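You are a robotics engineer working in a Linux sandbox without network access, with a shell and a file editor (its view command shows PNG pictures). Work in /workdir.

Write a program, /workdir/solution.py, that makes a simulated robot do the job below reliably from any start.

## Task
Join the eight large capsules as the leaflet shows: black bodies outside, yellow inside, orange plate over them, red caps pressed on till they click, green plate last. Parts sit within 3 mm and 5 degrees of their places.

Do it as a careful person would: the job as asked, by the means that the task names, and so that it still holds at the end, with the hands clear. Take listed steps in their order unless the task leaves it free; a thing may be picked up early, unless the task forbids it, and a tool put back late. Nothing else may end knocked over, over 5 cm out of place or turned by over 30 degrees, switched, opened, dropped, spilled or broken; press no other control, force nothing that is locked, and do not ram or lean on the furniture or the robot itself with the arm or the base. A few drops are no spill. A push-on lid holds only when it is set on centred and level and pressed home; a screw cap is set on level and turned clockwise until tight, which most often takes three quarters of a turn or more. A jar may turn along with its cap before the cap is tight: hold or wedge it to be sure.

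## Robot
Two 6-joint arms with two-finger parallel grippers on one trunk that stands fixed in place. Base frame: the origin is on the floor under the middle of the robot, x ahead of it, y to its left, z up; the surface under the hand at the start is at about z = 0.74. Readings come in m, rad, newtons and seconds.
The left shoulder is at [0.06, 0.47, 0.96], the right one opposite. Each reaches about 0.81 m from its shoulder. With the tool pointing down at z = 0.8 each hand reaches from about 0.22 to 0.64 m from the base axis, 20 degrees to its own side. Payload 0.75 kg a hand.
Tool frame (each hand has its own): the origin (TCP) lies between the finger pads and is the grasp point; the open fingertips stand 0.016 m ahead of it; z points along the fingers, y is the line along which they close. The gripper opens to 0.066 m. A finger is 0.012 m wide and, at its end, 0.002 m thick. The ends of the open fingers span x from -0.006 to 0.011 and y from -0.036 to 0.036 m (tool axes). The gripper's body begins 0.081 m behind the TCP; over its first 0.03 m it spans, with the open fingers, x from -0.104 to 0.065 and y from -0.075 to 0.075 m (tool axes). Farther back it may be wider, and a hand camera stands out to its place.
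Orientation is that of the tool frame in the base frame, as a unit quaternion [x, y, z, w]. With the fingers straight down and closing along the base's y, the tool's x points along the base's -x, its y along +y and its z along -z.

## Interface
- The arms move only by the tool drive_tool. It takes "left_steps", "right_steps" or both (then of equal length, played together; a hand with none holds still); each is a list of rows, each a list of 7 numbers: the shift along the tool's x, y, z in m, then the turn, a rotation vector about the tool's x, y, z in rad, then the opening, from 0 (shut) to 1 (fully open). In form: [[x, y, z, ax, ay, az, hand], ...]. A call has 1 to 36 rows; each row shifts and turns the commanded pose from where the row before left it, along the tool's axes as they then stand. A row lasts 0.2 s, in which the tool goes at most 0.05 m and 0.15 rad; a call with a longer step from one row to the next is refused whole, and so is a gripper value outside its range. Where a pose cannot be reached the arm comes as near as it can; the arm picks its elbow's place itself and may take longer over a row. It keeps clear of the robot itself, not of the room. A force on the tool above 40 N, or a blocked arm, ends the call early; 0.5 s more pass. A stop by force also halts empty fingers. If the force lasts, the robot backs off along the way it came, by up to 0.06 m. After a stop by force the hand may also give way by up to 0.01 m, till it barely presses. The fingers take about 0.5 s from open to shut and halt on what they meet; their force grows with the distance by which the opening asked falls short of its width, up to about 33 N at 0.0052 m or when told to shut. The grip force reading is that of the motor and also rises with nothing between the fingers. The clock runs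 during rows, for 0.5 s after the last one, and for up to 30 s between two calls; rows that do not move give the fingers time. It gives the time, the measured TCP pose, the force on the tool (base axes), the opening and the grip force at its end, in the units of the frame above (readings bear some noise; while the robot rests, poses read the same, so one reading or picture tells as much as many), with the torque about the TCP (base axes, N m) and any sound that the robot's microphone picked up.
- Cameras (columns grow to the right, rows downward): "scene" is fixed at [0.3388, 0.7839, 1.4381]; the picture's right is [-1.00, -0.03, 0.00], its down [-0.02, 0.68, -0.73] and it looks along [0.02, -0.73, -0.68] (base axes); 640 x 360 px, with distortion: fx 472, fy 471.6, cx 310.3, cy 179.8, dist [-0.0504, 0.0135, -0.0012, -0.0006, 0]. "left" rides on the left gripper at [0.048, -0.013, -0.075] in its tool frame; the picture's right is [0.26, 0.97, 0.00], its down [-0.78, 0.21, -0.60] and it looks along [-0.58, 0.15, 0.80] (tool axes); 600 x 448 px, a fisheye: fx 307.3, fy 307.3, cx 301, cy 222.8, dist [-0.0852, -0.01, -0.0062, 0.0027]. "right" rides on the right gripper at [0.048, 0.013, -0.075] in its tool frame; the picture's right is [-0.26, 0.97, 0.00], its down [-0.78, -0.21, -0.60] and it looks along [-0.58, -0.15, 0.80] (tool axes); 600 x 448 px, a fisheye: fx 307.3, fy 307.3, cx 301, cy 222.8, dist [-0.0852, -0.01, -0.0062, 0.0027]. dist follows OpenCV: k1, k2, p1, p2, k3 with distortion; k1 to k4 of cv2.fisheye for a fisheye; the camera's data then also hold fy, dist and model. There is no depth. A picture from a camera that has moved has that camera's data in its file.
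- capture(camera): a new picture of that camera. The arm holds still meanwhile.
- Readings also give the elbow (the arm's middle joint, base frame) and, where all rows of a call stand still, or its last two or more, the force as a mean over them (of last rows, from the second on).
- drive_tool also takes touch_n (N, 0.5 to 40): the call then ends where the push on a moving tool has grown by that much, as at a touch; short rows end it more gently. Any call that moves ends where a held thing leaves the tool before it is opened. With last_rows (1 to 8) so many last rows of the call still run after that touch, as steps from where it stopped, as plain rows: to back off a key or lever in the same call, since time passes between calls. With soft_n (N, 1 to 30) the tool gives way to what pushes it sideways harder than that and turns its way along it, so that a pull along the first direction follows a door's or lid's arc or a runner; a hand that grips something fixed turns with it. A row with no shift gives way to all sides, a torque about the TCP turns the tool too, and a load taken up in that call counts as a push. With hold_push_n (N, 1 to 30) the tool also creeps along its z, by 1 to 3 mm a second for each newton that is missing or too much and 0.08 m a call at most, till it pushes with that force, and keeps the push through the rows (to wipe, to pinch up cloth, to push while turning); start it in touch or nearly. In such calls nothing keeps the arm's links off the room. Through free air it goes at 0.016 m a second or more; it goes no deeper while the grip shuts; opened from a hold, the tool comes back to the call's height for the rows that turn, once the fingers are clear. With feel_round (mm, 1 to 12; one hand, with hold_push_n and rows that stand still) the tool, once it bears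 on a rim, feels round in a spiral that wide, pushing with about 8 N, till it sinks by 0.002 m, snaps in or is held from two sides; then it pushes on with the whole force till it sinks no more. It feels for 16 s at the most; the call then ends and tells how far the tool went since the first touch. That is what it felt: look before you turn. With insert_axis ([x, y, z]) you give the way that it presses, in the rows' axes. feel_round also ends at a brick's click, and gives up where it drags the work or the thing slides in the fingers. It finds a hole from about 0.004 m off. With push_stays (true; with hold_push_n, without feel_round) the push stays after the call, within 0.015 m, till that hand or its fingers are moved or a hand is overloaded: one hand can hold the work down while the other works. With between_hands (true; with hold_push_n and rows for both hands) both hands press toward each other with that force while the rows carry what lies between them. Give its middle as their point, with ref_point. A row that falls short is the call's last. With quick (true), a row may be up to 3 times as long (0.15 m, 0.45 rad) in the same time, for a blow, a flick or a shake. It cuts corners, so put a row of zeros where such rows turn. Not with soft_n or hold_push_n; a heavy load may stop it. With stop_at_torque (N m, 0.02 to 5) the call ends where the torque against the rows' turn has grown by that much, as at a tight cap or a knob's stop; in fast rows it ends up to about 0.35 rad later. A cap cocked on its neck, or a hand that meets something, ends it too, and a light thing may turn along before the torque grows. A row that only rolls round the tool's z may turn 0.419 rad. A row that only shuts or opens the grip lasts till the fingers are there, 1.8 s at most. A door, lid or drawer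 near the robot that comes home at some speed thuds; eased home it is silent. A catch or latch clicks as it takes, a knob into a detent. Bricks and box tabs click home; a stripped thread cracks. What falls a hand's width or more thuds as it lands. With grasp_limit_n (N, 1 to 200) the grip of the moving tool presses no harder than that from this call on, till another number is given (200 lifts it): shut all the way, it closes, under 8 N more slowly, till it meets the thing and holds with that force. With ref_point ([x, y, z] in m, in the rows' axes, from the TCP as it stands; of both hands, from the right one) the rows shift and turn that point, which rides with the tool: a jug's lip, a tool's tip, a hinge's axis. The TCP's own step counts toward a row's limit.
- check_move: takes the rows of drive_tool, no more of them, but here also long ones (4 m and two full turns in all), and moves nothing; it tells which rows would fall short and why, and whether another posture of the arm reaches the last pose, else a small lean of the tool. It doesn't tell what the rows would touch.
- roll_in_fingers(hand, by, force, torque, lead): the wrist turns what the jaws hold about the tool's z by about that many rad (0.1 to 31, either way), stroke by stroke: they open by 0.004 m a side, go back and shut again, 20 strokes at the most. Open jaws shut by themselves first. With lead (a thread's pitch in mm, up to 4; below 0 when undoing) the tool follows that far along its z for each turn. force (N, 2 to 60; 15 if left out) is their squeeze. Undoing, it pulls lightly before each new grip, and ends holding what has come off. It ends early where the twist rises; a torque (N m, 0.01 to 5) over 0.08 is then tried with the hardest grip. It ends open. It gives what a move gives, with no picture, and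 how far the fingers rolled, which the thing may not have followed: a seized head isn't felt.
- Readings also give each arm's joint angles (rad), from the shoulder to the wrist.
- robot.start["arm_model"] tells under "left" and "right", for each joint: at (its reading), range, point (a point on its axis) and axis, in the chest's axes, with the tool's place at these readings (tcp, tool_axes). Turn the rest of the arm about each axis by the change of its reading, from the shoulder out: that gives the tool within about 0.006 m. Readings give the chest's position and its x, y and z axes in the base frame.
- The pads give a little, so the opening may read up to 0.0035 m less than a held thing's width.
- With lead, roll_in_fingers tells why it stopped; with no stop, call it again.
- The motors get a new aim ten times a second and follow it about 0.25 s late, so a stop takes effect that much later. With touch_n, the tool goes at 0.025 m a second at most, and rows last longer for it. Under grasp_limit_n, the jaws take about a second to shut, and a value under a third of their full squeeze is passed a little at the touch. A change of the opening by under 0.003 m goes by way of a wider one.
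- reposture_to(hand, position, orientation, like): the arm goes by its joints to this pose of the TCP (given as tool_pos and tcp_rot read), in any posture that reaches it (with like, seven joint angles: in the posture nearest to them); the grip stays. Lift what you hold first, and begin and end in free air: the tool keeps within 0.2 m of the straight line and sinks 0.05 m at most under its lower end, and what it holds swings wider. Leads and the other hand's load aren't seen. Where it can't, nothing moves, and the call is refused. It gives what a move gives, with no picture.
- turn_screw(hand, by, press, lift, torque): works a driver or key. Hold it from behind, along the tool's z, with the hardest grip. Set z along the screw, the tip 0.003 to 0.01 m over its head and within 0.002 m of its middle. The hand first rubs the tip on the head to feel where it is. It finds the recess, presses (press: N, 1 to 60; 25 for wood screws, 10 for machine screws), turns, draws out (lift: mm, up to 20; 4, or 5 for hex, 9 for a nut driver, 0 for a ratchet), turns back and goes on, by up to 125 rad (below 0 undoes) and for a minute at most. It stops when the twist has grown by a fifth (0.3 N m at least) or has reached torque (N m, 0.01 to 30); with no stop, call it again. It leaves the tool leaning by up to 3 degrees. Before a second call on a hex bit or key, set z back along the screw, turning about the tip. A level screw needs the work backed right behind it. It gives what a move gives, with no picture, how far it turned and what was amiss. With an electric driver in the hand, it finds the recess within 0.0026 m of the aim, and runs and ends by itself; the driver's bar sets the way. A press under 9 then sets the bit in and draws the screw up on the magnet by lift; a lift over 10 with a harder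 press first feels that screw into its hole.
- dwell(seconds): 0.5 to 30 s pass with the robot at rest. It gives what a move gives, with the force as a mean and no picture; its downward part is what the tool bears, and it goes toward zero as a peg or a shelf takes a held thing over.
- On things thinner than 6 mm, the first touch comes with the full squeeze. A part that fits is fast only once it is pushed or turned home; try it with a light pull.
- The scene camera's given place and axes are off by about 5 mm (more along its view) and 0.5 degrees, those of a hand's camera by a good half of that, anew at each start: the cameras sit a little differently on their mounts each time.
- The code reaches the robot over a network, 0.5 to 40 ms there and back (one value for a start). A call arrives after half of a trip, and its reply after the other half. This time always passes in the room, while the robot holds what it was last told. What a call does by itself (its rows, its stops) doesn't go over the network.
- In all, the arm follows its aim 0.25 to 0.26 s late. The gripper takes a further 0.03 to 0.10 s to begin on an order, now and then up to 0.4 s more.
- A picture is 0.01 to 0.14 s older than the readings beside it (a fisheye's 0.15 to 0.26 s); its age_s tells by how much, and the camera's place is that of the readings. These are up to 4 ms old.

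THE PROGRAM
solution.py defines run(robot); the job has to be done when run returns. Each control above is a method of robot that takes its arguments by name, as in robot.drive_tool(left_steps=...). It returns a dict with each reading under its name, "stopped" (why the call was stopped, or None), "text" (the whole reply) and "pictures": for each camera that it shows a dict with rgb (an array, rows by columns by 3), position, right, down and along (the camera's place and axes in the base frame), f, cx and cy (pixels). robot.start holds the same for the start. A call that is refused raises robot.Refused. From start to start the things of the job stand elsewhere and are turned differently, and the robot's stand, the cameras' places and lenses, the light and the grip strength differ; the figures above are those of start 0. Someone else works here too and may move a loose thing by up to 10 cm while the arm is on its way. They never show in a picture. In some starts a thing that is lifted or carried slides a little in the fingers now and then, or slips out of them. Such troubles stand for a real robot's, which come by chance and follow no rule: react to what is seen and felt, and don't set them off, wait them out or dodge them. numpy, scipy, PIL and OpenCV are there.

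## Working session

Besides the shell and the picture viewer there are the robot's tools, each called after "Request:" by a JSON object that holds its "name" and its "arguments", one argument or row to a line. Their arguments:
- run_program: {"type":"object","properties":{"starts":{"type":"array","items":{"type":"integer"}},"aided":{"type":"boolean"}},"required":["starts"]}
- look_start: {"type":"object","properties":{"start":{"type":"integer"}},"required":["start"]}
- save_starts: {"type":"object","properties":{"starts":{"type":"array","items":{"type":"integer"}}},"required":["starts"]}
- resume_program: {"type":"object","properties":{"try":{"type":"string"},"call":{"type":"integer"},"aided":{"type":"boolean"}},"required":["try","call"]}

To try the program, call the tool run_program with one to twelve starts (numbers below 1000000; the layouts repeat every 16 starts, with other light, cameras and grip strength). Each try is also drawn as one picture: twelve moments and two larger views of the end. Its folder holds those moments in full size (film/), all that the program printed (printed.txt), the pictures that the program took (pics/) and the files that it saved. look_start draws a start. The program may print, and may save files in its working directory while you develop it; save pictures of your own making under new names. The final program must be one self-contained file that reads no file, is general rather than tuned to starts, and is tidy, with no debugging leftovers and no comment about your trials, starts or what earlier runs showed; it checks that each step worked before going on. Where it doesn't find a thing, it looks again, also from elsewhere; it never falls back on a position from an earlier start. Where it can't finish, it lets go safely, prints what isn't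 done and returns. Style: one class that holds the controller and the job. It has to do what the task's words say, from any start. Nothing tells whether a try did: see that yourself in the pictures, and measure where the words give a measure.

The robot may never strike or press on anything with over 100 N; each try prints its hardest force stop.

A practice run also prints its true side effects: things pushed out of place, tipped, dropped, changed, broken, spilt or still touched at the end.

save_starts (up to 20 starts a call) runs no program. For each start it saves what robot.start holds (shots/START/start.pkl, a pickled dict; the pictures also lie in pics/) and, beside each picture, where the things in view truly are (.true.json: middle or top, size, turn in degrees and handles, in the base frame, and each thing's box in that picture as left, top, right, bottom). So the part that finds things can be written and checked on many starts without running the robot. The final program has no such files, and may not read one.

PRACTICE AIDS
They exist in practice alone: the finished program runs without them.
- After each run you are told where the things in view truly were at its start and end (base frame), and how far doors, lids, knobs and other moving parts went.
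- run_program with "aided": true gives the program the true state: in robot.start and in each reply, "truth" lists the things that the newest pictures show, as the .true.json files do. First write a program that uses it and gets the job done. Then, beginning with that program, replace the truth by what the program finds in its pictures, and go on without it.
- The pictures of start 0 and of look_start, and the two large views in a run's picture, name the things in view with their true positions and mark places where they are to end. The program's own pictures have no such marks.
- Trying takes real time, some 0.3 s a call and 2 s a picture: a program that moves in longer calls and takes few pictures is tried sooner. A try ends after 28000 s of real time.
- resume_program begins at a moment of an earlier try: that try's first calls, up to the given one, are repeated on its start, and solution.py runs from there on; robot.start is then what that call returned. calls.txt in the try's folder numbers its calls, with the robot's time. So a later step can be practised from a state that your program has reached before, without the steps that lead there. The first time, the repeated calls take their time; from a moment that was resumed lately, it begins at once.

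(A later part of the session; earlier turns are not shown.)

```bash
cd /workdir; cat src/c_kit.py src/e_parts.py
```

```text
# ---------------------------------------------------------------------------------------------- the kit

TABLE, BOARD, RACK_TOP, PEG_TOP, STEEL_TOP, BASE_TOP, PIN_TOP = 0.74, 0.752, 0.766, 0.759, 0.764, 0.778, 0.814
BUILT_TOP, TABLE_EDGE = 0.805, -0.24
BOARD_MIDDLE, BOARD_HALF = np.array([-0.035, 0.0]), np.array([0.1593, 0.3145])
PLATE_HALF, STEEL_HALF, RACK_HALF = np.array([0.029, 0.098]), np.array([0.045, 0.11]), np.array([0.015, 0.0762])
HOLES = np.array([(x, y) for x in (0.014, -0.014) for y in (-0.054, -0.018, 0.018, 0.054)])
PINS = np.array([(0, -0.084), (0, 0.084)])
RACKS = np.array([(-0.02, 0.22), (-0.11, 0.22)])
RACK_HOLES = np.array([(x, y + step) for x, y in RACKS for step in (-0.06, -0.02, 0.02, 0.06)])
PEGS = RACK_HOLES * [1, -1]
PLATE_RESTS = np.array([(-0.125, 0.0), (0.09, -0.213)])
RESTS = np.array([(x, y + step) for x, y in PLATE_RESTS for step in (-0.036, 0.036)])
REST_HALF, REST_TOP = np.array([0.024, 0.005]), 0.764
PAD = np.array([0.0036, 0.0, 0.0095])          # the point between the fingertips that holds a thing, tool frame
TIP, TIP_HALF = np.array([0.0036, 0.0, 0.0151]), np.array([0.0045, 0.0, 0.0])
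HEADINGS = np.arange(48) * np.pi / 24


def corners(middle, half, heading=0.0):
    signs = np.array([(-1, -1), (1, -1), (1, 1), (-1, 1)])
    return signs * half @ spin(2, heading)[:2, :2].T + np.asarray(middle)[:2]


def ring_edges(centres, height, radius, kind, hole=True, count=12):
    angles = (np.arange(count) + 0.5) * 2 * np.pi / count
    spokes = np.c_[np.cos(angles), np.sin(angles), 0 * angles]
    return np.vstack([np.c_[spokes * radius + [x, y, height], -spokes if hole else spokes, np.full(count, kind)]
                      for x, y in centres])


def box_edges(centre, height, half, kind, step=0.008):
    rows = []
    for axis in (0, 1):
        across, along, length = np.eye(3)[axis], np.eye(3)[1 - axis], half[1 - axis] - 0.004
        for side in (-1, 1):
            rows += [np.r_[np.r_[centre, height] + side * half[axis] * across + t * along, side * across, kind]
                     for t in np.linspace(-length, length, int(2 * length / step) + 2)]
    return np.array(rows)


def plate_edges(height, kind, hole, pin_hole):
    return np.vstack([box_edges((0, 0), height, PLATE_HALF, kind), ring_edges(HOLES, height, hole, kind),
                      ring_edges(PINS, height, pin_hole, kind, count=8)])


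LANDMARKS = np.vstack([box_edges(BOARD_MIDDLE, BOARD, BOARD_HALF, TINT, 0.012),
                       *(box_edges(rack, RACK_TOP, RACK_HALF, WOOD) for rack in RACKS),
                       ring_edges(RACK_HOLES, RACK_TOP, 0.0074, WALL), ring_edges(PEGS, PEG_TOP, 0.0061, WOOD, False),
                       box_edges((0, 0), STEEL_TOP, STEEL_HALF, SHADE), box_edges((0, 0), BASE_TOP, PLATE_HALF, GREEN),
                       ring_edges(HOLES, BASE_TOP, 0.0076, GREEN, count=16)])


def way_to_hold(turns, holds, costs, width, gap):
    """A thing's poses in the hand when the pads, turned like that, are at these points of it, and the fingers' gaps."""
    return SimpleNamespace(grips=inverse(pose(holds - turns @ PAD, turns)).reshape(-1, 4, 4), costs=np.repeat(costs, len(turns)),
                           width=width, gap=gap, release=min(width + 0.007, FULL_GAP))


def solid(profile, hold, tilts, mouth=None):
    """A part that is round about its z, held at that height and at rest at these tilts.

    The profile lists height over its middle and radius, in mm.
    """
    profile = np.array(profile) / 1e3
    radius, rings = profile[:, 1].max(), [ring_edges([(0, 0)], *ring, 0, False, 24) for ring in profile]
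    normals = [ring[:, 3:6] * rise - UP * flare for ring, (rise, flare) in zip(rings, unit(np.gradient(profile, axis=0)))]
    normals[0], normals[-1] = normals[0] * 0 - UP, normals[-1] * 0 + UP
    turns, shallow = hand_turn(0, np.arange(72) * np.pi / 36), np.array([0, 0.002])[:, None, None]
    across = way_to_hold(turns, hold * UP - shallow * turns[:, :, 2], [0, 0.3], 2 * radius, 2 * radius + 0.02)
    return SimpleNamespace(hull=np.vstack(rings)[:, :3], normals=np.vstack(normals), half=profile[-1, 0], radius=radius,
                           tilts=tilts, mouth=mouth, tips=-profile[-1:, :1] * UP, spins=spin(2, HEADINGS), ways=[across])


def plate(half, kind, hole):
    """A plate of that half thickness; it is held across or, far from the robot, between a hole and its end."""
    def pad_heights(turns, depth):
        return half - depth - (np.array([(-0.0048, 0, 0.0056), (0.0049, 0, 0.0056)]) @ turns[:, 2].T).min(0)

    turns, along = hand_turn(np.pi / 2, np.arange(-12, 13) * np.pi / 36), np.arange(-4, 5) * 0.012
    holds = along[:, None, None] * np.eye(3)[1] + pad_heights(turns, min(2 * half, half + 0.004))[:, None] * UP
    across = way_to_hold(turns, holds, 300 * along ** 2, 2 * PLATE_HALF[0], FULL_GAP)
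    turns, ends = hand_turn(0, np.arange(-6, 7) * np.pi / 36), corners((0, 0), np.array([HOLES[0, 0], 0.079]))
    holds = np.c_[ends, np.zeros(4)][:, None] + pad_heights(turns, 0.006)[:, None] * UP
    by_end = way_to_hold(turns, holds, [3] * 4, 0.038, 0.046)
    rim = box_edges((0, 0), 0, PLATE_HALF, 0)[:, :3]
    return SimpleNamespace(hull=np.vstack([rim + half * UP, rim - half * UP]), half=half, spins=spin(2, np.array([0, np.pi])),
                           edges=plate_edges(half, kind, hole, 0.00445), tips=np.c_[PINS, [-half] * 2], ways=[across, by_end])


BODY = solid([(-17, 1.8), (-16.2, 3.8), (-14.5, 5.7), (-12.3, 6.7), (-10, 7), (16.9, 7), (16.95, 7), (17, 7)],
             0.009, (0, np.pi / 2))
CAP = solid([(-10.2, 8.4), (-10.1, 8.4), (2.5, 8.4), (4.5, 8.1), (6.5, 7.2), (8.2, 5.7), (9.5, 3.6), (10.2, 1)],
            0.001, (0, 2.04, np.pi / 2, 2.67, np.pi), ring_edges([(0, 0)], -0.0102, 0.0078, 0)[:, :3])
PARTS = {"yellow": BODY, "black": BODY, "red": CAP}
PLATES = {"orange": plate(0.003, ORANGE, 0.00785), "green": plate(0.0065, GREEN, 0.0087)}
SHAPES = {**PARTS, **PLATES}

# The leaflet's steps: what goes where, and from how far above its seat it is guided.
STEPS = [*(("yellow", np.r_[HOLES[k], 0.781], 0.014) for k in (1, 2, 5, 6)),
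         *(("black", np.r_[HOLES[k], 0.781], 0.014) for k in (0, 3, 4, 7)),
         ("orange", 0.781 * UP, 0.036),
         *(("red", np.r_[hole, 0.7945], 0.014) for hole in HOLES),
         ("green", 0.7905 * UP, 0.030)]
COVERED = {"orange": ("yellow", "black"), "green": ("red",)}


# ---------------------------------------------------------------------------------------------- finding parts

BOARD_SPOTS = np.array([(x, y, BOARD) for x in np.arange(-0.18, 0.12, 0.01) for y in np.arange(-0.3, 0.3, 0.01)])
BOARD_SPOTS = BOARD_SPOTS[height_at(widened(fixture_heights(), 0.02), BOARD_SPOTS) < BOARD + 0.001]
SOCKETS = np.vstack([np.c_[RACK_HOLES, [BOARD] * 8], np.c_[HOLES, [STEEL_TOP] * 8]]) + BODY.half * UP
TABLE_GRID = np.dstack(np.meshgrid(np.arange(-0.28, 0.3, 0.004), np.arange(-0.58, 0.58, 0.004), 0, indexing="ij"))
TABLE_GRID[..., 2] = np.maximum(height_at(floor_levels(), TABLE_GRID), BOARD) + 0.013


def ramp(values, middle, width):
    return np.clip((values - middle) / width + 0.5, 0, 1)


def sharpened(values):
    """A map with each soft edge made into a step at its middle."""
    high, low = cv2.dilate(values, np.ones((7, 7))), cv2.erode(values, np.ones((7, 7)))
    return low + (high - low) * ramp((values - low) / (high - low + 1e-6), 0.5, 0.3)


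def in_view(picture, points):
    ahead = unit(apply(inverse(picture.camera), points))[..., 2] > 0.55
    return ahead & lookup(picture.free, pixels_of(picture, points))


def in_sight(picture, points, heights):
    """Which points show in a picture steeply enough, with nothing of the height map before them."""
    sight = picture.camera[:3, 3] - points
    between = points + sight * np.linspace(0.03, 0.4, 8)[:, None, None]
    return in_view(picture, points) & (unit(sight)[:, 2] > 0.55) & (height_at(heights, between) < between[..., 2]).all(0)


def board_colour(picture):
    """The colour features of the white board's brighter half, in a list that is empty if too little of it shows."""
    seen = BOARD_SPOTS[in_view(picture, BOARD_SPOTS)]
    if len(seen) < 60:
        return []
    features = lookup(picture.features, pixels_of(picture, seen))
    return [np.median(features[features[:, 0] >= np.median(features[:, 0])], 0)]


def add_colour_maps(picture, whites):
    """Notes how much each pixel looks like each kind of thing, and masks off what is dark beyond the table."""
    white = np.median(whites or [(5.35, 0.1, 0.03)], 0).astype(np.float32)
    light, warmth, green = np.moveaxis(picture.features - white, -1, 0)
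    red_green, green_blue = warmth / 2 - green, warmth / 2 + green
    tests = {"red": [ramp(-green, 0.2, 0.2)],
             "yellow": [ramp(np.maximum(green_blue, sharpened(green_blue)), 0.54, 0.2), ramp(-red_green, -0.56, 0.12), ramp(red_green, 0.05, 0.1)],
             "black": [ramp(-light, 0.8, 0.4), ramp(-np.abs(red_green - 0.03), -0.22, 0.1),
                       ramp(-np.abs(green_blue - 0.03), -0.25, 0.1), ramp(warmth, -0.14, 0.1)],
             "orange": [ramp(red_green, 0.45, 0.2), ramp(green, -0.1, 0.1), ramp(green_blue, 0.3, 0.2)],
             "green": [ramp(green, 0.16, 0.12), ramp(-red_green, 0.15, 0.1)]}
    tests["hollow"] = tests["red"] + [ramp(white[0] + white[2] - np.log(picture.colour[..., 1] + 15), 1.8, 0.3)]
    tests["dull"] = [ramp(-green, 0.1, 0.1), ramp((picture.colour[..., 1] - picture.colour[..., 0]) / np.exp(white[0]), -0.36, 0.08)]
    picture.maps = {kind: np.minimum.reduce(maps) for kind, maps in tests.items()}
    picture.unhidden, dark = picture.free.copy(), np.nonzero(picture.free & (picture.maps["black"] > 0))
    if len(dark[0]):
        picture.free[dark] = on_level(picture, np.c_[dark[::-1]], TABLE)[:, 0] > TABLE_EDGE + 0.002


def contour(pixels):
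    return cv2.convexHull(np.asarray(pixels, np.float32))[:, 0]


def silhouette(picture, frame, points):
    return contour(pixels_of(picture, apply(frame, points)))


def covered(shape, polygons, margin=0):
    """The mask of the pixels in convex polygons and within a margin round them."""
    mask = np.zeros(shape[:2], np.uint8)
    for polygon in polygons:
        polygon = np.rint(polygon.clip(-2000, 2000) * 16).astype(np.int32)
        cv2.fillConvexPoly(mask, polygon, 1, shift=4)
        cv2.polylines(mask, [np.r_[polygon, polygon[:1]]], False, 1, 2 * margin + 1, shift=4)
    return mask > 0


def without(picture, things):
    """The picture with these things masked off."""
    hidden = covered(picture.free.shape, [silhouette(picture, thing.pose, thing.shape.hull) for thing in things], 2)
    return SimpleNamespace(**{**vars(picture), "free": picture.free & ~hidden})


def solid_outline(kind, count=48):
    """The outline of a body or cap against whatever is neither of its colour nor as dark as the fingers."""
    shape = SHAPES[kind]

    def outline(picture, view):
        facing = (unit(inverse(view)[:3, 3] - shape.hull) * shape.normals).sum(1)
        hull = shape.hull[np.isin(shape.hull[:, 2], shape.hull[facing > 0.3, 2])]
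        pixels = project(picture, apply(view, hull))
        ring = cv2.convexHull(pixels.astype(np.float32), returnPoints=False)[:, 0]
        ring = np.r_[ring, ring[0]]
        way = np.r_[0, np.cumsum(np.linalg.norm(np.diff(pixels[ring], axis=0), axis=1))]
        marks = (np.arange(count) + 0.5) / count * way[-1]
        along = np.array([np.interp(marks, way, column) for column in np.c_[hull[ring], pixels[ring]].T]).T
        points, pixels = along[:, :3], along[:, 3:]
        normals = unit((np.roll(pixels, 1, 0) - np.roll(pixels, -1, 0))[:, ::-1] * [1, -1])
        normals *= np.sign((normals * (pixels - pixels.mean(0))).sum())

        def contrast(lines):
            own, dark = sample(picture.maps[kind], lines), sample(picture.maps["black"], lines)
            return own[:, :-4] - np.maximum(own, dark)[:, 4:]
        return SimpleNamespace(points=points, pixels=pixels, normals=normals, contrast=contrast)
    return outline


def fit_held(picture, kind, frame):
    """The pose of a part between the fingers, which close along its y; it may have slid far from where it was."""
    view, outline, blurs = inverse(picture.camera) @ frame, solid_outline(kind), (4, 2, 1.2, 0.8, 0.6)
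    near = fit(picture, view, outline, np.diag([0.0025, 0.0006, 0.0009, 0.01, 0.03, 0.001]), blurs=blurs)
    far = best_fit(picture, view, outline, np.diag([0.004, 0.0006, 0.006, 0.01, 0.03, 0.001]), np.zeros(3),
                   lattice((-1, 0, 1), 0, (-1.2, 0, 1.2), 0, 0, 0), blurs=blurs, noise=1.0)
    found = far if far.score > 1.25 * near.score + 2 else near
    return frame @ twist(found.step) if found.share > 0.13 else frame


def part_turn(heading, tilt):
    """A part's axes when its top leans toward the heading."""
    return spin(2, heading) @ spin(1, tilt)


def tilt_of(frame):
    return np.arccos(np.clip(frame[2, 2], -1, 1))


def stands_at(thing, seat):
    """Whether a thing is upright over its seat, though it may lean or stick there."""
    aside = np.abs(apply(thing.pose, thing.shape.tips) - seat) - np.abs(thing.shape.tips)
    return tilt_of(thing.pose) < 0.5 and np.linalg.norm(aside[:, :2], axis=1).max() < (0.009 if thing.shape is BODY else 0.006)


def pixels_for(picture, place, length):
    """How many pixels a length takes up at a place."""
    return int(picture.focal[0] * length / np.linalg.norm(picture.camera[:3, 3] - place))


def matched(picture, kind, frame, reach):
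    """How much of a part's colour lies where it would show, in discs of its width, and where it fits best.

    Its sides count for little where they are seen at a slant, for there they mirror the table.
    """
    shape, eye = SHAPES[kind], apply(inverse(frame), picture.camera[:3, 3])
    pixels = pixels_of(picture, apply(frame, shape.hull))
    facing = (unit(eye - shape.hull) * shape.normals).sum(1)
    low = np.floor(pixels.min(0)) - 1
    size = (np.ceil(pixels.max(0)) - low + 2).astype(int)
    if size.max() > 250 or (facing > 0.4).sum() < 3:
        return -1.0, frame

    def tally(name, polygon, price):
        stencil = cv2.resize(covered(3 * size[::-1], [(polygon - low) * 3 + 1]).astype(np.float32), size, interpolation=cv2.INTER_AREA)
        window = np.dstack(np.meshgrid(*(start + np.arange(-reach, length + reach) for start, length in zip(low, size))))
        return cv2.matchTemplate((lookup(picture.maps[name], window) - np.float32(price)) * lookup(picture.free, window), stencil, cv2.TM_CCORR)

    scores = 1.2 * tally(kind, contour(pixels), 0.2) + 0.8 * tally(kind, contour(pixels[facing > 0.4]), 0.95)
    if shape.mouth is not None:
        scores -= tally("hollow", contour(pixels), 0)
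        if facing[0] > 0.1:
            scores += 2.5 * tally("hollow", silhouette(picture, frame, shape.mouth), 0.1)
    near = np.maximum(scores - scores.max() + 0.02 * abs(scores.max()) + 1e-3, 0)
    shift = (np.indices(near.shape)[::-1] * near).sum((1, 2)) / near.sum() - reach
    place = on_level(picture, pixels_of(picture, frame[:3, 3]) + shift, frame[2, 3])[0]
    return scores.max() / (np.pi * (picture.focal[0] * shape.radius / np.linalg.norm(eye)) ** 2), pose(place, frame[:3, :3])


def rest_height(shape, turn):
    return -(shape.hull @ turn[2]).min()


def tilted(shape, spot, tilt):
    """A part's poses, by heading, when it leans on the level where it would stand upright at the spot."""
    turns = part_turn(HEADINGS, tilt)
    return pose(spot + (rest_height(shape, turns[0]) - shape.half) * UP, turns)


def resting(picture, kind, pixel, level, tilt, heading, side_views=()):
    """A part that rests on a level at this tilt and heading, matched near a pixel and rated in further pictures too."""
    turn = part_turn(heading, tilt)
    place = on_level(picture, pixel, level + rest_height(SHAPES[kind], turn))[0]
    score, frame = matched(picture, kind, pose(place, turn), pixels_for(picture, place, 1.2 * SHAPES[kind].radius) + 1)
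    score += sum(matched(view, kind, frame, pixels_for(view, place, 0.004))[0] for view in side_views)
    return SimpleNamespace(kind=kind, pose=frame, heading=heading, score=score, lead=0.0, sure=True)


def best_rest(picture, kind, pixel, level, side_views=()):
    """The likeliest of the ways a part may rest, with its lead over the next.

    From straight above, a cap that is upside down differs from an upright one only by its duller red.
    """
    found = []
    for tilt in SHAPES[kind].tilts:
        def rated(heading):
            return resting(picture, kind, pixel, level, tilt, heading, side_views)
        options = [rated(heading) for heading in np.arange(12 if 0 < tilt < np.pi else 1) * np.pi / 6]
        first = max(options, key=lambda option: option.score)
        for option in [first] + [other for other in options if np.cos(other.heading - first.heading) < -0.99]:
            for step in (0.26, 0.13, 0.06) if len(options) > 1 else ():
                option = max(option, rated(option.heading - step), rated(option.heading + step), key=lambda one: one.score)
            found.append(option)
    middle = pixels_of(picture, apply(found[0].pose, CAP.mouth * [0.4, 0.4, -0.6]))
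    found[0].score += 0.35 if SHAPES[kind] is BODY else -2 * max(lookup(picture.maps["dull"], middle).mean() - 0.65, 0)
    best = max(found, key=lambda option: option.score)
    best.lead = best.score - max(other.score for other in found if other.pose[:3, 2] @ best.pose[:3, 2] < 0.93)
    return best


def surround(picture, pixels):
    """Pixels a little outside a patch."""
    spokes = ring_edges([(0, 0)], 0, 1, 0, count=24)[:, :2]
    return pixels[(pixels @ spokes.T).argmax(0)] + 3.5 * spokes


def in_socket(picture, kind, pixel):
    """A body that stands in the hole of a rack or of the base plate that shows nearest to a pixel, or None.

    From straight above, an empty hole looks just like a black body; such a sighting is not sure.
    """
    socket = SOCKETS[np.linalg.norm(pixels_of(picture, SOCKETS + BODY.half * UP) - pixel, axis=1).argmin()]
    score, frame = matched(picture, kind, pose(socket), 8)
    if score > 0.6 and np.linalg.norm(frame[:3, 3] - socket) < 0.002:
        sure = kind != "black" or unit(picture.camera[:3, 3] - socket)[2] < 0.97
        return SimpleNamespace(kind=kind, pose=pose(socket), score=score, lead=1.0, sure=sure)
    return None


def sightings(picture, kind, floor, ground):
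    """The parts of a kind in a picture; how they rest is told only for those seen closely from above."""
    shape, holes, light = SHAPES[kind], pixels_of(picture, SOCKETS - 0.006 * UP), picture.features[..., 0]
    least = max(3, pixels_for(picture, picture.camera[:3, 3] * [1, 1, 0] + BOARD * UP, 0.006 * (kind == "black")) | 1)
    mask = cv2.morphologyEx((picture.free & (picture.maps[kind] > 0.5)).astype(np.uint8), cv2.MORPH_OPEN,
                            cv2.getStructuringElement(cv2.MORPH_ELLIPSE, (least, least)))
    for pixels in patches(mask, 20):
        middle, ring = pixels.mean(0), surround(picture, pixels)
        spot = on_level(picture, middle, BOARD + shape.half)
        sight, level = picture.camera[:3, 3] - spot[0], float(height_at(floor, spot[0]))
        distance = np.linalg.norm(sight)
        size = picture.focal[0] * shape.radius / distance
        if not (1.8 < len(pixels) / size ** 2 < 16 and level > 0 and in_sight(picture, spot + 0.02 * UP, ground)[0]):
            continue
        whole = lookup(picture.unhidden, ring).all()
        close = whole and distance < 0.2 and sight[2] > 0.88 * distance
        hole_gap = np.linalg.norm(holes - middle, axis=1).min() / size
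        seen = in_socket(picture, kind, middle) if shape is BODY and distance < 0.33 and hole_gap < 3 else None
        if not seen:
            blurred = np.percentile(lookup(light, ring), 40) - np.median(lookup(light, pixels)) < 0.42
            if kind == "black" and (hole_gap < 1 or blurred):
                continue
            seen = best_rest(picture, kind, middle, level) if close else resting(picture, kind, middle, level, 0, 0)
        seen.doubt = distance * (0.3 + np.arccos(sight[2] / distance)) + (not close) + (not whole)
        if seen.score > 0.45:
            yield seen


def best_box(evidence):
    """The level pose of the plate-sized box on the table grid that holds the most evidence, and how full it is."""
    best = (-1.0, None)
    for heading in np.arange(36) * np.pi / 36:
        stencil = covered((53, 53), [corners((0, 0), PLATE_HALF, heading)[:, ::-1] / 0.004 + 26]).astype(np.float32)
        sums = cv2.filter2D(evidence, -1, stencil / stencil.sum(), borderType=cv2.BORDER_CONSTANT)
        if sums.max() > best[0]:
            best = sums.max(), pose(TABLE_GRID.reshape(-1, 3)[sums.argmax()], spin(2, heading))
    return best
```

```bash
cd /workdir; cat src/f_robot.py src/g_motion.py
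```

```text
# ---------------------------------------------------------------------------------------------- the job

# Spreads of an arm's errors: joint offsets, place of its foot, tool offset, and a part that varies with posture.
ERROR_SPREAD = np.r_[0.015, 0.015, 0.02, 0.04, 0.04, 0.04, 0.012, 0.012, 0.003,
                     [0.001] * 3, [0.004] * 3, [0.0009] * 3, [0.002] * 3]
LOCAL = slice(15, 21)


# Room wanted round the hand, and what a pose costs that has less.
MARGINS = ((0.0, np.inf), (0.002, 2.5), (0.004, 0.7), (0.008, 0.25))
# Places to look at on each arm's side when searching the table.
LOOKOUTS = ((-0.06, 0.08), (-0.06, 0.22), (0.03, 0.15), (0.06, 0.36), (-0.12, 0.38), (-0.16, 0.12), (0.1, 0.04))
# Offsets to try in turn when a thing does not enter its seat.
NUDGES = np.array([(0, 0), (0, 0), (1, 0), (-1, 0), (0, 1), (0, -1), (1.6, 1.6), (-1.6, -1.6), (1.6, -1.6), (-1.6, 1.6)]) * 1.2e-3
# Forces with which a thing is pressed home, one after the other, N.
PRESSES = (2, 4, 7, 10, 13)
# How far above its seat the green plate is safely on its pins.
SLIDE = 0.023
SPARE_ATTEMPTS = 24


class CapsuleJob:
    """Controls both arms and does the job. A step that does not work raises RuntimeError and is tried anew."""

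    def __init__(self, robot):
        self.robot = robot
        self.reply = robot.start
        self.base = pose()
        self.arms = [self.new_arm(side) for side in ("left", "right")]
        self.working = None
        self.clicks = 0
        self.random = np.random.default_rng(0)
        self.things = []
        self.seated = {}
        self.last_place = np.zeros(3)
        self.unfound = dict.fromkeys(SHAPES, 0)
        self.evidence = {kind: np.zeros(TABLE_GRID.shape[:2], np.float32) for kind in PLATES}
        self.ground = np.full(MAP_SHAPE, PIN_TOP, np.float32)
        self.floor = floor_levels()

    # ------------------------------------------------------------------------------------------ where an arm is

    def new_arm(self, side):
        model, mirror = self.reply["arm_model"][side], self.reply["arm_model"][side]["axis"][0][2]
        arm = SimpleNamespace(side=side, shoulder=np.add(self.reply["chest position"], model["point"][1]),
                              signs=np.array([mirror, 1, 1, mirror, 1, mirror]), opening=1.0, held=None,
                              errors=np.zeros(len(ERROR_SPREAD)), doubt=np.diag(ERROR_SPREAD ** 2),
                              sag=np.array([0, -0.01, 0, 0, 0, 0]), whites=[], measured=0)
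        arm.joints = self.read_joints(arm)
        arm.aim, arm.order = chain(arm.shoulder, arm.joints)[0], arm.joints - arm.sag
        arm.mount = inverse(arm.aim) @ prepare(self.reply["pictures"][side]).camera
        arm.mount_doubt = np.diag([0.004] * 3 + [0.006] * 3) ** 2
        return arm

    def read_joints(self, arm):
        """The joint readings, refined by the finer reading of the tool's place."""
        joints = np.delete(self.reply[arm.side + "_joint angles"], 2) * arm.signs
        slopes = jacobian(arm.shoulder, joints)[:3]
        miss = self.reply[arm.side + "_tool_pos"] - chain(arm.shoulder, joints)[0][:3, 3]
        return joints + slopes.T @ np.linalg.solve(slopes @ slopes.T + 0.02 * np.eye(3), miss)

    def tool(self, arm, joints=None, errors=None):
        """Where the tool truly is at these joint readings."""
        joints, errors = arm.joints if joints is None else joints, arm.errors if errors is None else errors
        tool = self.base @ chain(arm.shoulder, joints + errors[:6])[0] @ twist(errors[9:15])
        return pose(tool[:3, 3] + errors[6:9] + errors[15:18], turn_of(errors[18:]) @ tool[:3, :3])

    def joints_for(self, arm, tool):
        """The joint readings at which the tool is truly at these poses."""
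        errors = arm.errors
        tool = pose(tool[..., :3, 3] - errors[6:9] - errors[15:18], turn_of(-errors[18:]) @ tool[..., :3, :3])
        return solve_joints(arm.shoulder, inverse(self.base) @ tool @ inverse(twist(errors[9:15]))) - errors[:6]

    def note_joints(self, arm):
        """Takes over the newest readings; what was learnt about the old posture fades."""
        joints = self.read_joints(arm)
        keep = np.ones(len(ERROR_SPREAD))
        keep[LOCAL] = np.exp(-np.linalg.norm(joints - arm.joints) / 0.8)
        arm.joints, arm.errors = joints, arm.errors * keep
        arm.doubt = arm.doubt * np.outer(keep, keep) + np.diag((1 - keep ** 2) * ERROR_SPREAD ** 2)

    def hear(self, reply):
        self.clicks += bool(re.search(r"heard:.*(snap|click)", reply["text"]))
        return reply

    def take_picture(self, camera):
        return prepare(self.hear(self.robot.capture(camera=camera))["pictures"][camera])

    def hand_picture(self, arm):
        """A picture of the hand's camera with the fingers masked off."""
        picture, slices = self.take_picture(arm.side), finger_slices(self.reply[arm.side + "_finger_gap"])
        pieces = [np.vstack(pair) * [1, side, 1] for pair in zip(slices, slices[1:]) for side in (1, -1)]
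        picture.free &= ~covered(picture.free.shape, [contour(project(picture, apply(inverse(arm.mount), piece))) for piece in pieces], 2)
        return picture

    def look(self, arm):
        """A picture of the hand's camera, whose true pose is measured on the fixture's edges."""
        picture = self.hand_picture(arm)
        camera = picture.camera = self.tool(arm) @ arm.mount
        slopes = np.array([difference(camera, self.tool(arm, errors=arm.errors + step) @ arm.mount) / 1e-5
                           for step in 1e-5 * np.eye(len(arm.errors))]).T
        spread = np.linalg.cholesky(slopes @ arm.doubt @ slopes.T)
        bare = without(picture, self.things + self.carried(arm))
        found = search(bare, inverse(camera), rim_outline(LANDMARKS), spread, camera[:3, 3])
        if found.score >= 12 and found.share > 0.2:
            measured = inverse(twist(found.step, camera[:3, 3])) @ camera
            gain = arm.doubt @ np.linalg.solve(spread, slopes).T
            for _ in range(3):
                miss = difference(self.tool(arm) @ arm.mount, measured)
                arm.errors = arm.errors + gain @ np.linalg.solve(spread, miss)
            arm.doubt = arm.doubt - gain @ (np.eye(6) - np.linalg.inv(found.information)) @ gain.T
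        picture.camera = bare.camera = self.tool(arm) @ arm.mount
        if picture.camera[2, 3] > BOARD + 0.2:
            arm.whites += board_colour(bare)
        add_colour_maps(picture, arm.whites)
        return picture

    def carried(self, arm):
        """What the hand holds, as a list, with its pose brought up to date."""
        if arm.held:
            arm.held.pose = self.tool(arm) @ arm.in_hand
        return [arm.held] if arm.held else []

    def measure_mount(self, arm, picture):
        """Measures where the camera sits from the fingers in its picture."""
        spread, pivot = np.linalg.cholesky(arm.mount_doubt), arm.mount[:3, 3]
        found = best_fit(picture, inverse(arm.mount), finger_outline(arm.opening * FULL_GAP), spread, pivot,
                         lattice(*[(-1.5, 0, 1.5)] * 3, 0, 0, 0), blurs=(6, 4, 2.5, 1.5, 1, 0.8, 0.6), noise=0.6)
        if found.share > 0.65:
            arm.measured += 1
            arm.mount = inverse(twist(found.step, pivot)) @ arm.mount
            arm.mount_doubt = spread @ np.linalg.inv(found.information) @ spread.T

    def place_fixture(self, picture, tilt):
        """Searches the table for the fixture in a picture whose camera may be off by about that tilt."""
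        outline = rim_outline(np.vstack([LANDMARKS, PLATES["orange"].edges + np.r_[PLATE_RESTS[0], REST_TOP + 0.003, [0] * 4]]))
        spread, pivot = np.diag([0.03, 0.03, 0.012, tilt, tilt, 0.08]), STEEL_TOP * UP
        guesses = [pose((x, y, 0)) for x in np.arange(0.38, 0.67, 0.07) for y in np.arange(-0.21, 0.22, 0.07)]
        results = [search(picture, inverse(picture.camera) @ guess, outline, spread, pivot, 1500) for guess in guesses]
        found, guess = max(zip(results, guesses), key=lambda pair: pair[0].score)
        if found.share < 0.22 or found.score < 100:
            return False
        fixture = guess @ twist(found.step, pivot)
        middle = apply(fixture, pivot)
        self.base = inverse(pose(middle * [1, 1, 0], spin(2, np.arctan2(fixture[1, 0], fixture[0, 0]))))
        picture.camera = inverse(fixture) @ picture.camera
        return True

    # ------------------------------------------------------------------------------------------ moving an arm

    def drive(self, arm, orders, opening=None, **options):
        """Sends the motors' aim through these joint angles, a row each or more; True if nothing stopped it."""
        arm.opening = arm.opening if opening is None else opening
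        rows = []
        for order in orders:
            goal = chain(arm.shoulder, np.minimum(order + arm.sag, AIM_HIGH))[0]
            step = difference(arm.aim, goal)
            count = int(max(np.linalg.norm(step[:3]) / 0.047, np.linalg.norm(step[3:]) / 0.14)) + 1
            for left in range(count, 0, -1):
                step = inverse(arm.aim) @ goal
                row = np.round(np.r_[step[:3, 3], vector_of(step[:3, :3])] / left, 4)
                arm.aim = arm.aim @ twist(row)
                rows.append([*row.tolist(), float(arm.opening)])
        arm.order = orders[-1]
        for first in range(0, len(rows), 36):
            self.reply = self.hear(self.robot.drive_tool(**{arm.side + "_steps": rows[first:first + 36]}, **options))
            self.note_joints(arm)
            if self.reply["stopped"] or "out of reach" in self.reply["text"]:
                arm.order = arm.joints - arm.sag * bool(self.reply["stopped"])
                arm.aim = chain(arm.shoulder, arm.order + arm.sag)[0]
                return False
        return True

    def follow(self, arm, path, opening=None, rest=2, learn=0.5, ease=True):
        """Moves along a path of joint readings; each joint's aim leads by its friction, and eases off at the end."""
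        orders, before, lead = [], arm.joints, np.zeros(6)
        for joints in path:
            moving = np.abs(joints - before) > LEAST_TURN
            lead = np.where(moving, np.sign(joints - before) * FRICTION, lead)
            before = np.where(moving, joints, before)
            orders.append(joints + lead)
        if not self.drive(arm, orders + orders[-1:] * rest + [path[-1]] * ease, opening):
            raise RuntimeError(f"the {arm.side} arm was stopped: {self.reply['stopped'] or 'out of reach'}")
        change = learn * np.clip(path[-1] - arm.joints, -0.02, 0.02)
        arm.sag, arm.order = arm.sag + change, arm.order - change

    def line(self, arm, tool, stride=0.012, **options):
        """Moves the tool straight to a pose."""
        start = self.tool(arm)
        step = difference(start, tool)
        count = int(max(np.linalg.norm(step[:3]), np.linalg.norm(step[3:]) * 0.2) / stride) + 1
        path = self.joints_for(arm, np.array([twist(step * k / count, start[:3, 3]) @ start for k in range(1, count + 1)]))
        if joint_room(path).min() < -0.03:
            raise RuntimeError(f"the {arm.side} arm does not reach there")
        self.follow(arm, path, **options)

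    def settle(self, arm, tool, points, within, axis=UP):
        """Corrects the tool's pose till these points of it lie near the lines, along an axis, on which they should be."""
        for slack in np.linspace(1, 2, 9):
            miss = apply(self.tool(arm), points) - apply(tool, points)
            aside = np.linalg.norm(miss - miss[:, 2:] * axis / axis[2], axis=1).max()
            if aside < within * slack and np.abs(miss[:, 2]).max() < 0.002 * slack and np.linalg.norm(difference(self.tool(arm), tool)[3:]) < 0.02 * slack:
                return
            self.line(arm, tool)

    def bear_down(self, arm, force, shift):
        """Aims the soft joints so that the tool, shifted sideways by so much, presses straight down with this force."""
        joints = self.joints_for(arm, shifted(self.tool(arm), shift * [1, 1, 0]))
        self.follow(arm, [joints - force * jacobian(arm.shoulder, joints)[2] / STIFFNESS], learn=0, ease=False)

    def upward_force(self, arm):
        return self.reply[arm.side + "_wrist_force"][2]

    def swung(self, arm, joints, rise):
        """The joint angles after the shoulder alone has raised the tool by that much."""
        return joints + np.eye(6)[1] * rise / jacobian(arm.shoulder, joints)[2, 1]

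    def above(self, arm, tool):
        """The pose over a tool pose from which the arm can travel."""
        wanted = np.clip(0.012 - clearance(self.skyline(), tool, self.carried_points(arm)), 0, 0.08)
        tools = shifted(tool, np.linspace(wanted, 0, 9)[:, None] * UP)
        return tools[np.argmax(joint_room(self.joints_for(arm, tools)) > -0.02)]

    def rise(self, arm):
        self.line(arm, self.above(arm, self.tool(arm)))

    def travel(self, arm, tool, gap=None):
        """Swings the arm by its joints to a pose in free air, lifting it over whatever is in the way."""
        start, goal = arm.joints, self.joints_for(arm, tool)
        if joint_room(goal) < -0.03:
            raise RuntimeError(f"the {arm.side} arm does not reach there")
        heights, points = self.skyline(), self.carried_points(arm)
        count = int(np.abs((goal - start) / [0.07, 0.07, 0.08, 0.11, 0.1, 0.13]).max()) + 3
        share = np.arange(1, count + 1)[:, None] / count
        ends = clearance(heights, np.array([self.tool(arm), tool]), points)
        wanted = np.minimum(0.018, np.minimum(ends[0] + share * 0.1, ends[1] + (1 - share) * 0.1))[:, 0] - 0.001
        for lift in np.arange(0, 0.6, 0.03):
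            path = start + (goal - start) * share - lift * np.sqrt(np.sin(np.pi * share).clip(0)) * np.eye(6)[1]
            if (clearance(heights, np.array([self.tool(arm, joints) for joints in path]), points) >= wanted).all():
                break
        else:
            raise RuntimeError(f"the {arm.side} arm has no free way")
        opening = None if gap is None else gap / FULL_GAP
        self.follow(arm, np.vstack([path[:-1], path[-2] * 0.3 + goal * 0.7, goal]), opening, learn=0.3)

    def grip(self, arm, gap, rest=1, **options):
        """Sets the fingers' gap with the arm at rest."""
        self.drive(arm, [arm.order] * rest, min(gap / FULL_GAP, 1), **options)

    def park(self, arm):
        self.travel(arm, self.tool(arm, np.array([0.8 * np.sign(arm.shoulder[1]), -0.48, 2.24, 0, 1.4, 0])))

    def use(self, arm):
        """Only one arm is over the table at a time."""
        if self.working not in (None, arm.side):
            self.park(next(other for other in self.arms if other is not arm))
        self.working = arm.side
```

```bash
cd /workdir; cat src/h_plan.py src/i_find.py
```

```text
    # ------------------------------------------------------------------------------------------ planning

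    def surroundings(self):
        """The fixture, and room left for the leaflet behind it, the things beside it and the robot's stand."""
        heights = fixture_heights()
        x, y = np.indices(MAP_SHAPE) * MAP_CELL + MAP_CORNER[:, None, None]
        heights = np.where((x > 0.197) & (np.abs(y) < 0.27), np.minimum(TABLE + 1.8 * (x - 0.158), 0.97), heights)
        heights = np.where(np.abs(y) > 0.59, 0.85, heights).astype(np.float32)
        raise_area(heights, apply(self.base, np.c_[corners((0, 0), np.array([0.195, 0.7])), np.zeros(4)]), 0.84)
        for arm in self.arms:
            raise_disc(heights, apply(self.base, arm.shoulder), 0.09, 1.02)
        return heights

    def heights(self, without=None):
        """The height map of all that stands about, but for what a hand is about to take."""
        heights = self.ground.copy()
        for thing in self.things:
            if thing is not without:
                points = apply(thing.pose, thing.shape.hull)
                raise_area(heights, points, points[:, 2].max())
        return heights

    def skyline(self):
        """The heights to keep above when travelling; a loose part may have come to stand anywhere."""
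        return widened(np.maximum(self.heights(), TALLEST), 0.016)

    def carried_points(self, arm):
        points = hand_points(arm.opening * FULL_GAP)
        return np.vstack([points, apply(arm.in_hand, arm.held.shape.hull[::3])]) if arm.held else points

    def margins(self, without=None, built=False):
        """Height maps widened by each margin, as things stand or with the fixture fully built up."""
        heights = self.heights(without)
        if built:
            raise_area(heights, corners((0, 0), PLATE_HALF - 0.002), BUILT_TOP)
        return [(widened(heights, margin), price) for margin, price in MARGINS]

    def pose_costs(self, arm, tools, margins, gap):
        """How awkward each tool pose is for an arm that comes down to it; infinite where it cannot be."""
        costs, wrists = np.full(tools.shape[:-2], np.inf), tools[..., :3, 3] - WRIST_TO_TCP * tools[..., :3, 2]
        able = (tools[..., 2, 2] < -0.35) & (np.abs(tools[..., 2, 1]) < 0.35) & (wrists[..., 2] > height_at(self.ground, wrists) + 0.07)
        able[able] = joint_room(self.joints_for(arm, shifted(tools[able], HOVER * UP))) > 0
        able[able] = joint_room(self.joints_for(arm, tools[able])) > 0.02
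        tools, joints = tools[able], self.joints_for(arm, tools[able])
        slant = np.arccos(np.clip(tools[:, 2, :3] @ unit(arm.mount[:3, 3] - PAD), -1, 1))
        cost = (2 * np.maximum(0.95 - joints[:, 2], 0) + 2 * np.maximum(0.6 - joints[:, 4], 0) + 0.15 * joints[:, 3] ** 2
                + np.interp(joint_room(joints), (0.02, 0.06, 0.15), (1.5, 0.2, 0)) + np.minimum(1.5 * slant ** 2, 0.4 + 0.2 * slant))
        placed = apply(tools.astype(np.float32), hand_points(gap))
        at = cells(placed) @ [MAP_SHAPE[1], 1]
        for heights, price in margins:
            cost[(placed[..., 2] - heights.ravel()[at]).min(1, initial=1) < 0.0005] += price
        costs[able] = cost
        return costs

    def grip_costs(self, shape, way, poses, margins, gap):
        """Costs by arm, pose and grip of having a thing in the hand at these poses."""
        tools = poses[:, None] @ inverse(way.grips)
        if len(shape.spins) > 2:
            tools[np.abs(tools[..., 2, 1]) > 0.02] = pose()
        return np.array([self.pose_costs(arm, tools, margins, gap) + way.costs for arm in self.arms])

    def pick_costs(self, thing, way, margins):
        return self.grip_costs(thing.shape, way, thing.pose @ pose(turn=thing.shape.spins), margins, way.gap)

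    def free_spots(self, thing):
        """Bare, level spots for a thing's middle: some between the arms, and some near it and easy to reach.

        A fallen part also gets spots along the board's edge, beyond which the hand's cameras can swing low.
        """
        spots, room = TABLE_GRID[::3, ::3].reshape(-1, 3).copy(), widened(self.heights(thing), 0.024)
        spots[:, 2] = height_at(self.floor, spots)
        flat = (height_at(room, spots) <= spots[:, 2]) & (-height_at(widened(-self.floor, 0.028), spots) >= spots[:, 2])
        spots = spots[flat & (spots[:, 2] < BOARD + 0.001) & (spots[:, 0] > TABLE_EDGE + 0.05)] + thing.shape.half * UP
        spans = np.array([np.linalg.norm((spots - apply(self.base, arm.shoulder))[:, :2], axis=1) for arm in self.arms])
        way = np.linalg.norm(spots - thing.pose[:3, 3], axis=1)
        ranks = [(spans.max(0) + 0.05 * way, 0.05, 5), (np.abs(spans.min(0) - 0.48) + 0.4 * way, 0.05, 5)]
        if tilt_of(thing.pose) > 1:
            inset = (BOARD_HALF - np.abs(spots[:, :2] - BOARD_MIDDLE)).min(1)
            ranks = [(rank, spacing, 2) for rank, spacing, _ in ranks] + [(np.where(inset > 0, inset, 1) + 0.01 * way, 0.08, 12)]
        return [(spot, 0) for rank, spacing, count in ranks for spot in spread_out(spots[np.argsort(rank)], spacing, count)]

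    def stations(self, thing):
        """Places where a thing can be put down for a new grip, each with the depth that guides it there."""
        shape, heights = thing.shape, self.heights(thing)
        if shape is CAP:
            return self.free_spots(thing)
        if shape is BODY:
            free = height_at(widened(heights, 0.008), RACK_HOLES) < RACK_TOP + 0.001
            return [(socket, RACK_TOP - BOARD) for socket in SOCKETS[:len(RACK_HOLES)][free]]
        return [(spot + shape.half * UP, 0) for spot in np.c_[PLATE_RESTS, [REST_TOP] * 2]
                if height_at(heights, shape.hull * 1.1 + spot).max() < REST_TOP + 0.001]

    def cheapest(self, thing, way, picks, puts, places, extras, depth, final=False):
        """The move with the arm and grip for which taking a thing and putting it at one of the places costs least."""
        totals = picks.min(1) + (puts + np.reshape(extras, (-1, 1))).min(1) + [[0.3 * (arm.side != self.working)] for arm in self.arms]
        side, grip = np.unravel_index(totals.argmin(), totals.shape)
        return SimpleNamespace(cost=totals.min(), arm=self.arms[side], way=way, grip=way.grips[grip], places=places, extras=extras,
                               start=thing.pose @ pose(turn=thing.shape.spins[picks[side, :, grip].argmin()]), depth=depth, final=final)

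    def laid(self, shape, spot, margins, ends):
        """A part's poses on its side at a spot, each with the cost of taking it again for a move that costs so much by grip."""
        way, places = shape.ways[0], np.vstack([tilted(shape, spot, sign * shape.tilts[1]) for sign in (1, -1)])
        costs = (self.grip_costs(shape, way, places, margins, way.gap) + ends[:, None]).min((0, 2)).reshape(2, -1)
        return places, 1.5 + np.minimum(costs, np.roll(costs[::-1], len(HEADINGS) // 2, 1)).ravel().clip(None, 12)

    def detours(self, thing, way, picks, ends):
        """The moves that put a thing down at a station, each with the cost of going on from there.

        A fallen cap is stood up there, perhaps with a lean that it loses by itself. Any fallen part may first be
        laid on its side at a better heading.
        """
        shape, margins, usual = thing.shape, self.margins(thing, built=thing.kind in PARTS), thing.shape.ways[0]
        fallen, options = tilt_of(thing.pose) > 1, []
        for spot, depth in self.stations(thing):
            upright = self.grip_costs(shape, usual, pose(spot, shape.spins), margins, usual.gap)
            onward = 1.5 + (upright.min(1) + ends).min()
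            if shape is CAP and fallen:
                onward, leaning = min(onward, 9), np.minimum(np.roll(upright, 2, 2), np.roll(upright, -2, 2)).min(1)
                options += [(tilted(shape, spot, lean), onward + 2 * abs(lean), 0) for lean in (-0.26, -0.13, 0, 0.13, 0.26)]
                places, extras = self.laid(shape, spot, margins, leaning)
                options.append((places, onward + extras, 0))
            else:
                options.append((pose(spot, shape.spins), onward, depth))
        if shape is BODY and fallen:
            options += [(*self.laid(shape, spot, margins, ends), 0) for spot, _ in self.free_spots(thing)]
        for places, extras, depth in options:
            yield self.cheapest(thing, way, picks, self.grip_costs(shape, way, places, margins, way.gap), places, extras, depth)

    def route(self, thing, seat, depth, straight=True):
        """The next move that brings a thing to its seat, straight if that is allowed and easy, else by a station; or None."""
        shape, margins, seats, moves = thing.shape, self.margins(thing), pose(seat, thing.shape.spins), []
        puts = self.grip_costs(shape, shape.ways[0], seats, margins, shape.ways[0].release)
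        puts += 15 * np.maximum(np.arccos(-shape.ways[0].grips[:, 2, 2]) - 0.8, 0)
        for way in shape.ways:
            picks = self.pick_costs(thing, way, margins)
            if straight and way is shape.ways[0]:
                moves.append(self.cheapest(thing, way, picks, puts, seats, 0.0, depth, final=True))
            if all(move.cost > 3 for move in moves) and np.isfinite(picks).any():
                moves += self.detours(thing, way, picks, puts.min(1))
        return min((move for move in moves if np.isfinite(move.cost)), key=lambda move: move.cost, default=None)

    def gets_hemmed_in(self, thing):
        """Whether a loose part will be much harder to take once the fixture is built up."""
        now, later = (self.pick_costs(thing, thing.shape.ways[0], self.margins(thing, built)).min() for built in (False, True))
        return later > now + 2

    def vantage(self, arm, target, distance, variety=0.0):
        """A tool pose, near the present one, from which the arm's camera looks down on a place, from higher if need be."""
        turns = hand_turn(HEADINGS[:, None], np.linspace(-0.8, 0.5, 27)).reshape(-1, 3, 3)
        turns, sights = np.tile(turns, (2, 1, 1)), unit(np.repeat([(-0.33, 0, 0.94), (-0.05, 0, 1)], len(turns), 0))
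        rays = (turns @ sights[..., None])[..., 0]
        tools = pose(target - turns @ arm.mount[:3, 3] - distance * rays, turns)
        joints = self.joints_for(arm, tools)
        costs = (8 * (1 + rays[:, 2]) + 0.08 * np.abs(joints - arm.joints).sum(1) + 0.2 * joints[:, 3] ** 2 + 0.7 * sights[:, 0]
                 + variety * np.cos(np.arctan2(turns[:, 1, 1], turns[:, 0, 1]) - self.random.uniform(0, 2 * np.pi)))
        costs[~(joint_room(joints) > 0.05)] = np.inf
        heights, points = self.skyline(), hand_points(FULL_GAP)
        for index in np.argsort(costs)[:np.isfinite(costs).sum()]:
            if clearance(heights, tools[index], points) > 0.01:
                return tools[index]
        if distance < 0.25:
            return self.vantage(arm, target, 1.22 * distance, variety)
        raise RuntimeError(f"the {arm.side} camera cannot get over that place")

    # ------------------------------------------------------------------------------------------ finding things

    def add_thing(self, kind, frame, doubt, lead=0.0):
        self.things.append(SimpleNamespace(kind=kind, shape=SHAPES[kind], pose=frame, doubt=doubt, lead=lead, tries=0,
                                           seated=False, clicked=False, brought_out=0, judged_at=np.zeros(3)))

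    def forget(self, thing):
        self.things = [other for other in self.things if other is not thing]
        self.last_place = thing.pose[:3, 3]

    def loose(self, kind):
        return [thing for thing in self.things if thing.kind == kind and not thing.seated]

    def steps_left(self):
        return [k for k in range(len(STEPS)) if k not in self.seated]

    def needed(self, kind):
        return sum(STEPS[k][0] == kind for k in self.steps_left())

    def missing(self, kind):
        return self.needed(kind) - len(self.loose(kind))

    def observe(self, picture):
        """Brings what is known of the loose things up to date with a picture."""
        floor = self.floor.copy()
        for kind in filter(self.needed, PLATES):
            self.note_plate(picture, kind)
        for plate in (thing for thing in self.things if thing.kind in PLATES):
            top = np.zeros_like(floor)
            raise_area(top, apply(plate.pose, plate.shape.hull), 1)
            floor[top > 0] = (plate.seated or plate.doubt < 1) * (plate.pose[2, 3] + plate.shape.half)
        for kind in filter(self.needed, PARTS):
            misleading = [thing for thing in self.things if (thing.kind == kind if thing.seated else thing.kind in PLATES and kind != "red")]
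            self.note_parts(without(picture, misleading), kind, floor)

    def note_plate(self, picture, kind):
        """Gathers a plate's colour on a grid over the table; its rough pose comes from that unless it is known better."""
        points, evidence = TABLE_GRID.reshape(-1, 3), self.evidence[kind].reshape(-1)
        seen = in_sight(picture, points, self.ground)
        if kind == "green" and self.needed("orange"):
            seen &= (np.abs(points[:, :2]) > STEEL_HALF).any(1)
        evidence[seen] += 0.6 * (lookup(picture.maps[kind], pixels_of(picture, points[seen])) - 0.3 - evidence[seen])
        fullness, rough = best_box(self.evidence[kind])
        if fullness < 0.1:
            return
        if not self.loose(kind):
            self.add_thing(kind, rough, 2.0)
        plate = self.loose(kind)[0]
        if plate.doubt > 1 or np.linalg.norm((plate.pose - rough)[:2, 3]) > 0.025:
            plate.pose, plate.doubt = rough, 2.0

    def note_parts(self, picture, kind, floor):
        def apart(thing):
            return np.linalg.norm((thing.pose - seen.pose)[:2, 3])

        missed = self.loose(kind)
        for seen in list(sightings(picture, kind, floor, self.ground)):
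            known = min((thing for thing in self.things if thing.kind == kind), key=apart, default=None)
            if known and apart(known) < 0.022 and any(known is thing for thing in missed):
                missed = [thing for thing in missed if thing is not known]
                if seen.doubt < 1.3 * known.doubt or apart(known) > 0.016:
                    known.pose, known.doubt, known.lead = seen.pose, seen.doubt, seen.lead
            elif seen.sure and (not known or apart(known) > 0.014):
                self.add_thing(kind, seen.pose, seen.doubt, seen.lead)
        for thing in missed:
            points = apply(thing.pose, thing.shape.hull * 0.8)
            sight = picture.camera[:3, 3] - thing.pose[:3, 3]
            if (np.linalg.norm(sight) < 0.35 and unit(sight)[2] > 0.8 and in_sight(picture, points, self.ground).all()
                    and lookup(picture.maps[kind], pixels_of(picture, points)).mean() < 0.1):
                self.forget(thing)

    def view(self, arm, target, distance, variety=0.0, gap=FULL_GAP):
        """Takes an empty hand's camera over a place, and notes what it sees."""
        self.use(arm)
        self.travel(arm, self.vantage(arm, target, distance, variety), gap)
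        if arm.measured < 3:
            self.measure_mount(arm, self.take_picture(arm.side))
        picture = self.look(arm)
        self.observe(picture)
        return picture

    def nearest_arm(self, place):
        def span(arm):
            return np.linalg.norm((place - apply(self.base, arm.shoulder))[:2])
        return min(self.arms, key=lambda arm: 0 if arm.side == self.working and span(arm) < 0.66 else span(arm))

    def overview(self, arm, y):
        """A picture from high above the table, for which the fixture's place need not be known."""
        self.use(arm)
        self.travel(arm, self.vantage(arm, np.array([0.48, y, BOARD]), 0.36), FULL_GAP)
        return self.hand_picture(arm)

    def begin(self):
        """Finds the fixture, with the fixed camera or else with those of the hands, and then the loose things."""
        for arm in self.arms:
            self.park(arm)
        picture = self.take_picture("scene")
        seen = self.place_fixture(picture, 0.008)
        if not seen and not any(self.place_fixture(self.overview(arm, y), 0.04) for arm in self.arms for y in (0, 0.1, -0.1)):
            raise RuntimeError("the fixture is not in sight")
        self.ground = self.surroundings()
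        if seen:
            add_colour_maps(picture, board_colour(picture))
            self.observe(picture)
        for arm, place in self.lookouts():
            self.view(arm, place, 0.27, gap=FULL_GAP / (1 + (arm.measured == 1)))

    def lookouts(self):
        """Places all over the table, each with the arm that looks at it."""
        return [(arm, np.array([x, y * np.sign(arm.shoulder[1]), BOARD]))
                for arm in sorted(self.arms, key=lambda arm: (arm.side != self.working, arm.side == "left")) for x, y in LOOKOUTS]

    def search_for(self, kind):
        """Looks where a thing was last, then over the table and at the plates, till one more thing of a kind is known."""
        count, last = len(self.loose(kind)), np.r_[self.last_place[:2], BOARD]
        for arm, place in [(self.nearest_arm(last), last)] + self.lookouts():
            if len(self.loose(kind)) <= count:
                self.attempt(self.view, arm, place + np.r_[self.random.normal(0, 0.02, 2), 0], self.random.uniform(0.2, 0.28), 0.5)
        for plate in [plate for other in PLATES if kind in PARTS for plate in self.loose(other)]:
            if len(self.loose(kind)) <= count:
                self.attempt(self.inspect, plate)
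        self.unfound[kind] = self.missing(kind)

    def fit_plate(self, picture, plate, spreads, *guesses):
        """Fits a plate's pose to its edges in a picture, from the known pose and further guesses; True if enough of them show."""
        bare = without(picture, [thing for thing in self.things if thing is not plate and not thing.seated])
        found, guess = max(((search(bare, inverse(picture.camera) @ guess, rim_outline(plate.shape.edges), np.diag(spreads)), guess)
                            for guess in (plate.pose, *guesses)), key=lambda pair: pair[0].score)
        if found.score > 20 and found.share > 0.2:
            plate.pose = guess @ twist(found.step)
            return True
        return False

    def inspect(self, thing):
        """Looks at a thing closely from above to learn just how it rests."""
        arm = self.nearest_arm(thing.pose[:3, 3])
        for variety, nearness in ((0, 1.0), (0.5, 1.12), (0.5, 0.95), (1, 1.2)):
            if thing.kind in PARTS:
                thing.doubt = 9.0
                self.view(arm, thing.pose[:3, 3], nearness * 0.15, variety)
                if thing.doubt < 1 and thing.lead > 0.04:
                    return
                if not any(other is thing for other in self.things):
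                    break
                continue
            picture = self.view(arm, thing.pose[:3, 3], nearness * 0.22, variety)
            if self.fit_plate(picture, thing, [0.008, 0.01, 0.012, 0.12, 0.12, 0.08]):
                self.fit_plate(picture, thing, [0.002, 0.002, 0.006, 0.05, 0.05, 0.02])
                thing.doubt = 0.5
                self.observe(picture)
                return
            thing.doubt = 9.0
        self.forget(thing)
        raise RuntimeError(f"the {thing.kind} part is not where it was seen")

    def confirm(self, arm, thing):
        """Checks from near by that a thing is still at its place, and corrects that place."""
        picture = self.look(arm)
        if thing.kind in PLATES:
            there = self.fit_plate(picture, thing, [0.002, 0.002, 0.002, 0.015, 0.015, 0.015])
        else:
            eye, points = picture.camera[:3, 3], apply(thing.pose, thing.shape.hull * 0.7)
            sight = eye - thing.pose[:3, 3]
            nearer = [other for other in self.things if np.linalg.norm(eye - other.pose[:3, 3]) < np.linalg.norm(sight)]
            shown = in_view(without(picture, nearer), points)
            score, frame = matched(picture, thing.kind, thing.pose, pixels_for(picture, thing.pose[:3, 3], 0.006))
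            there = score > 0.4 or shown.mean() < 0.4 or lookup(picture.maps[thing.kind], pixels_of(picture, points[shown])).mean() > 0.6
            if score > 0.4 and unit(sight)[2] > 0.75:
                thing.pose = frame
        if not there:
            thing.doubt = 9.0
            self.observe(picture)
            raise RuntimeError(f"the {thing.kind} part has moved")
```

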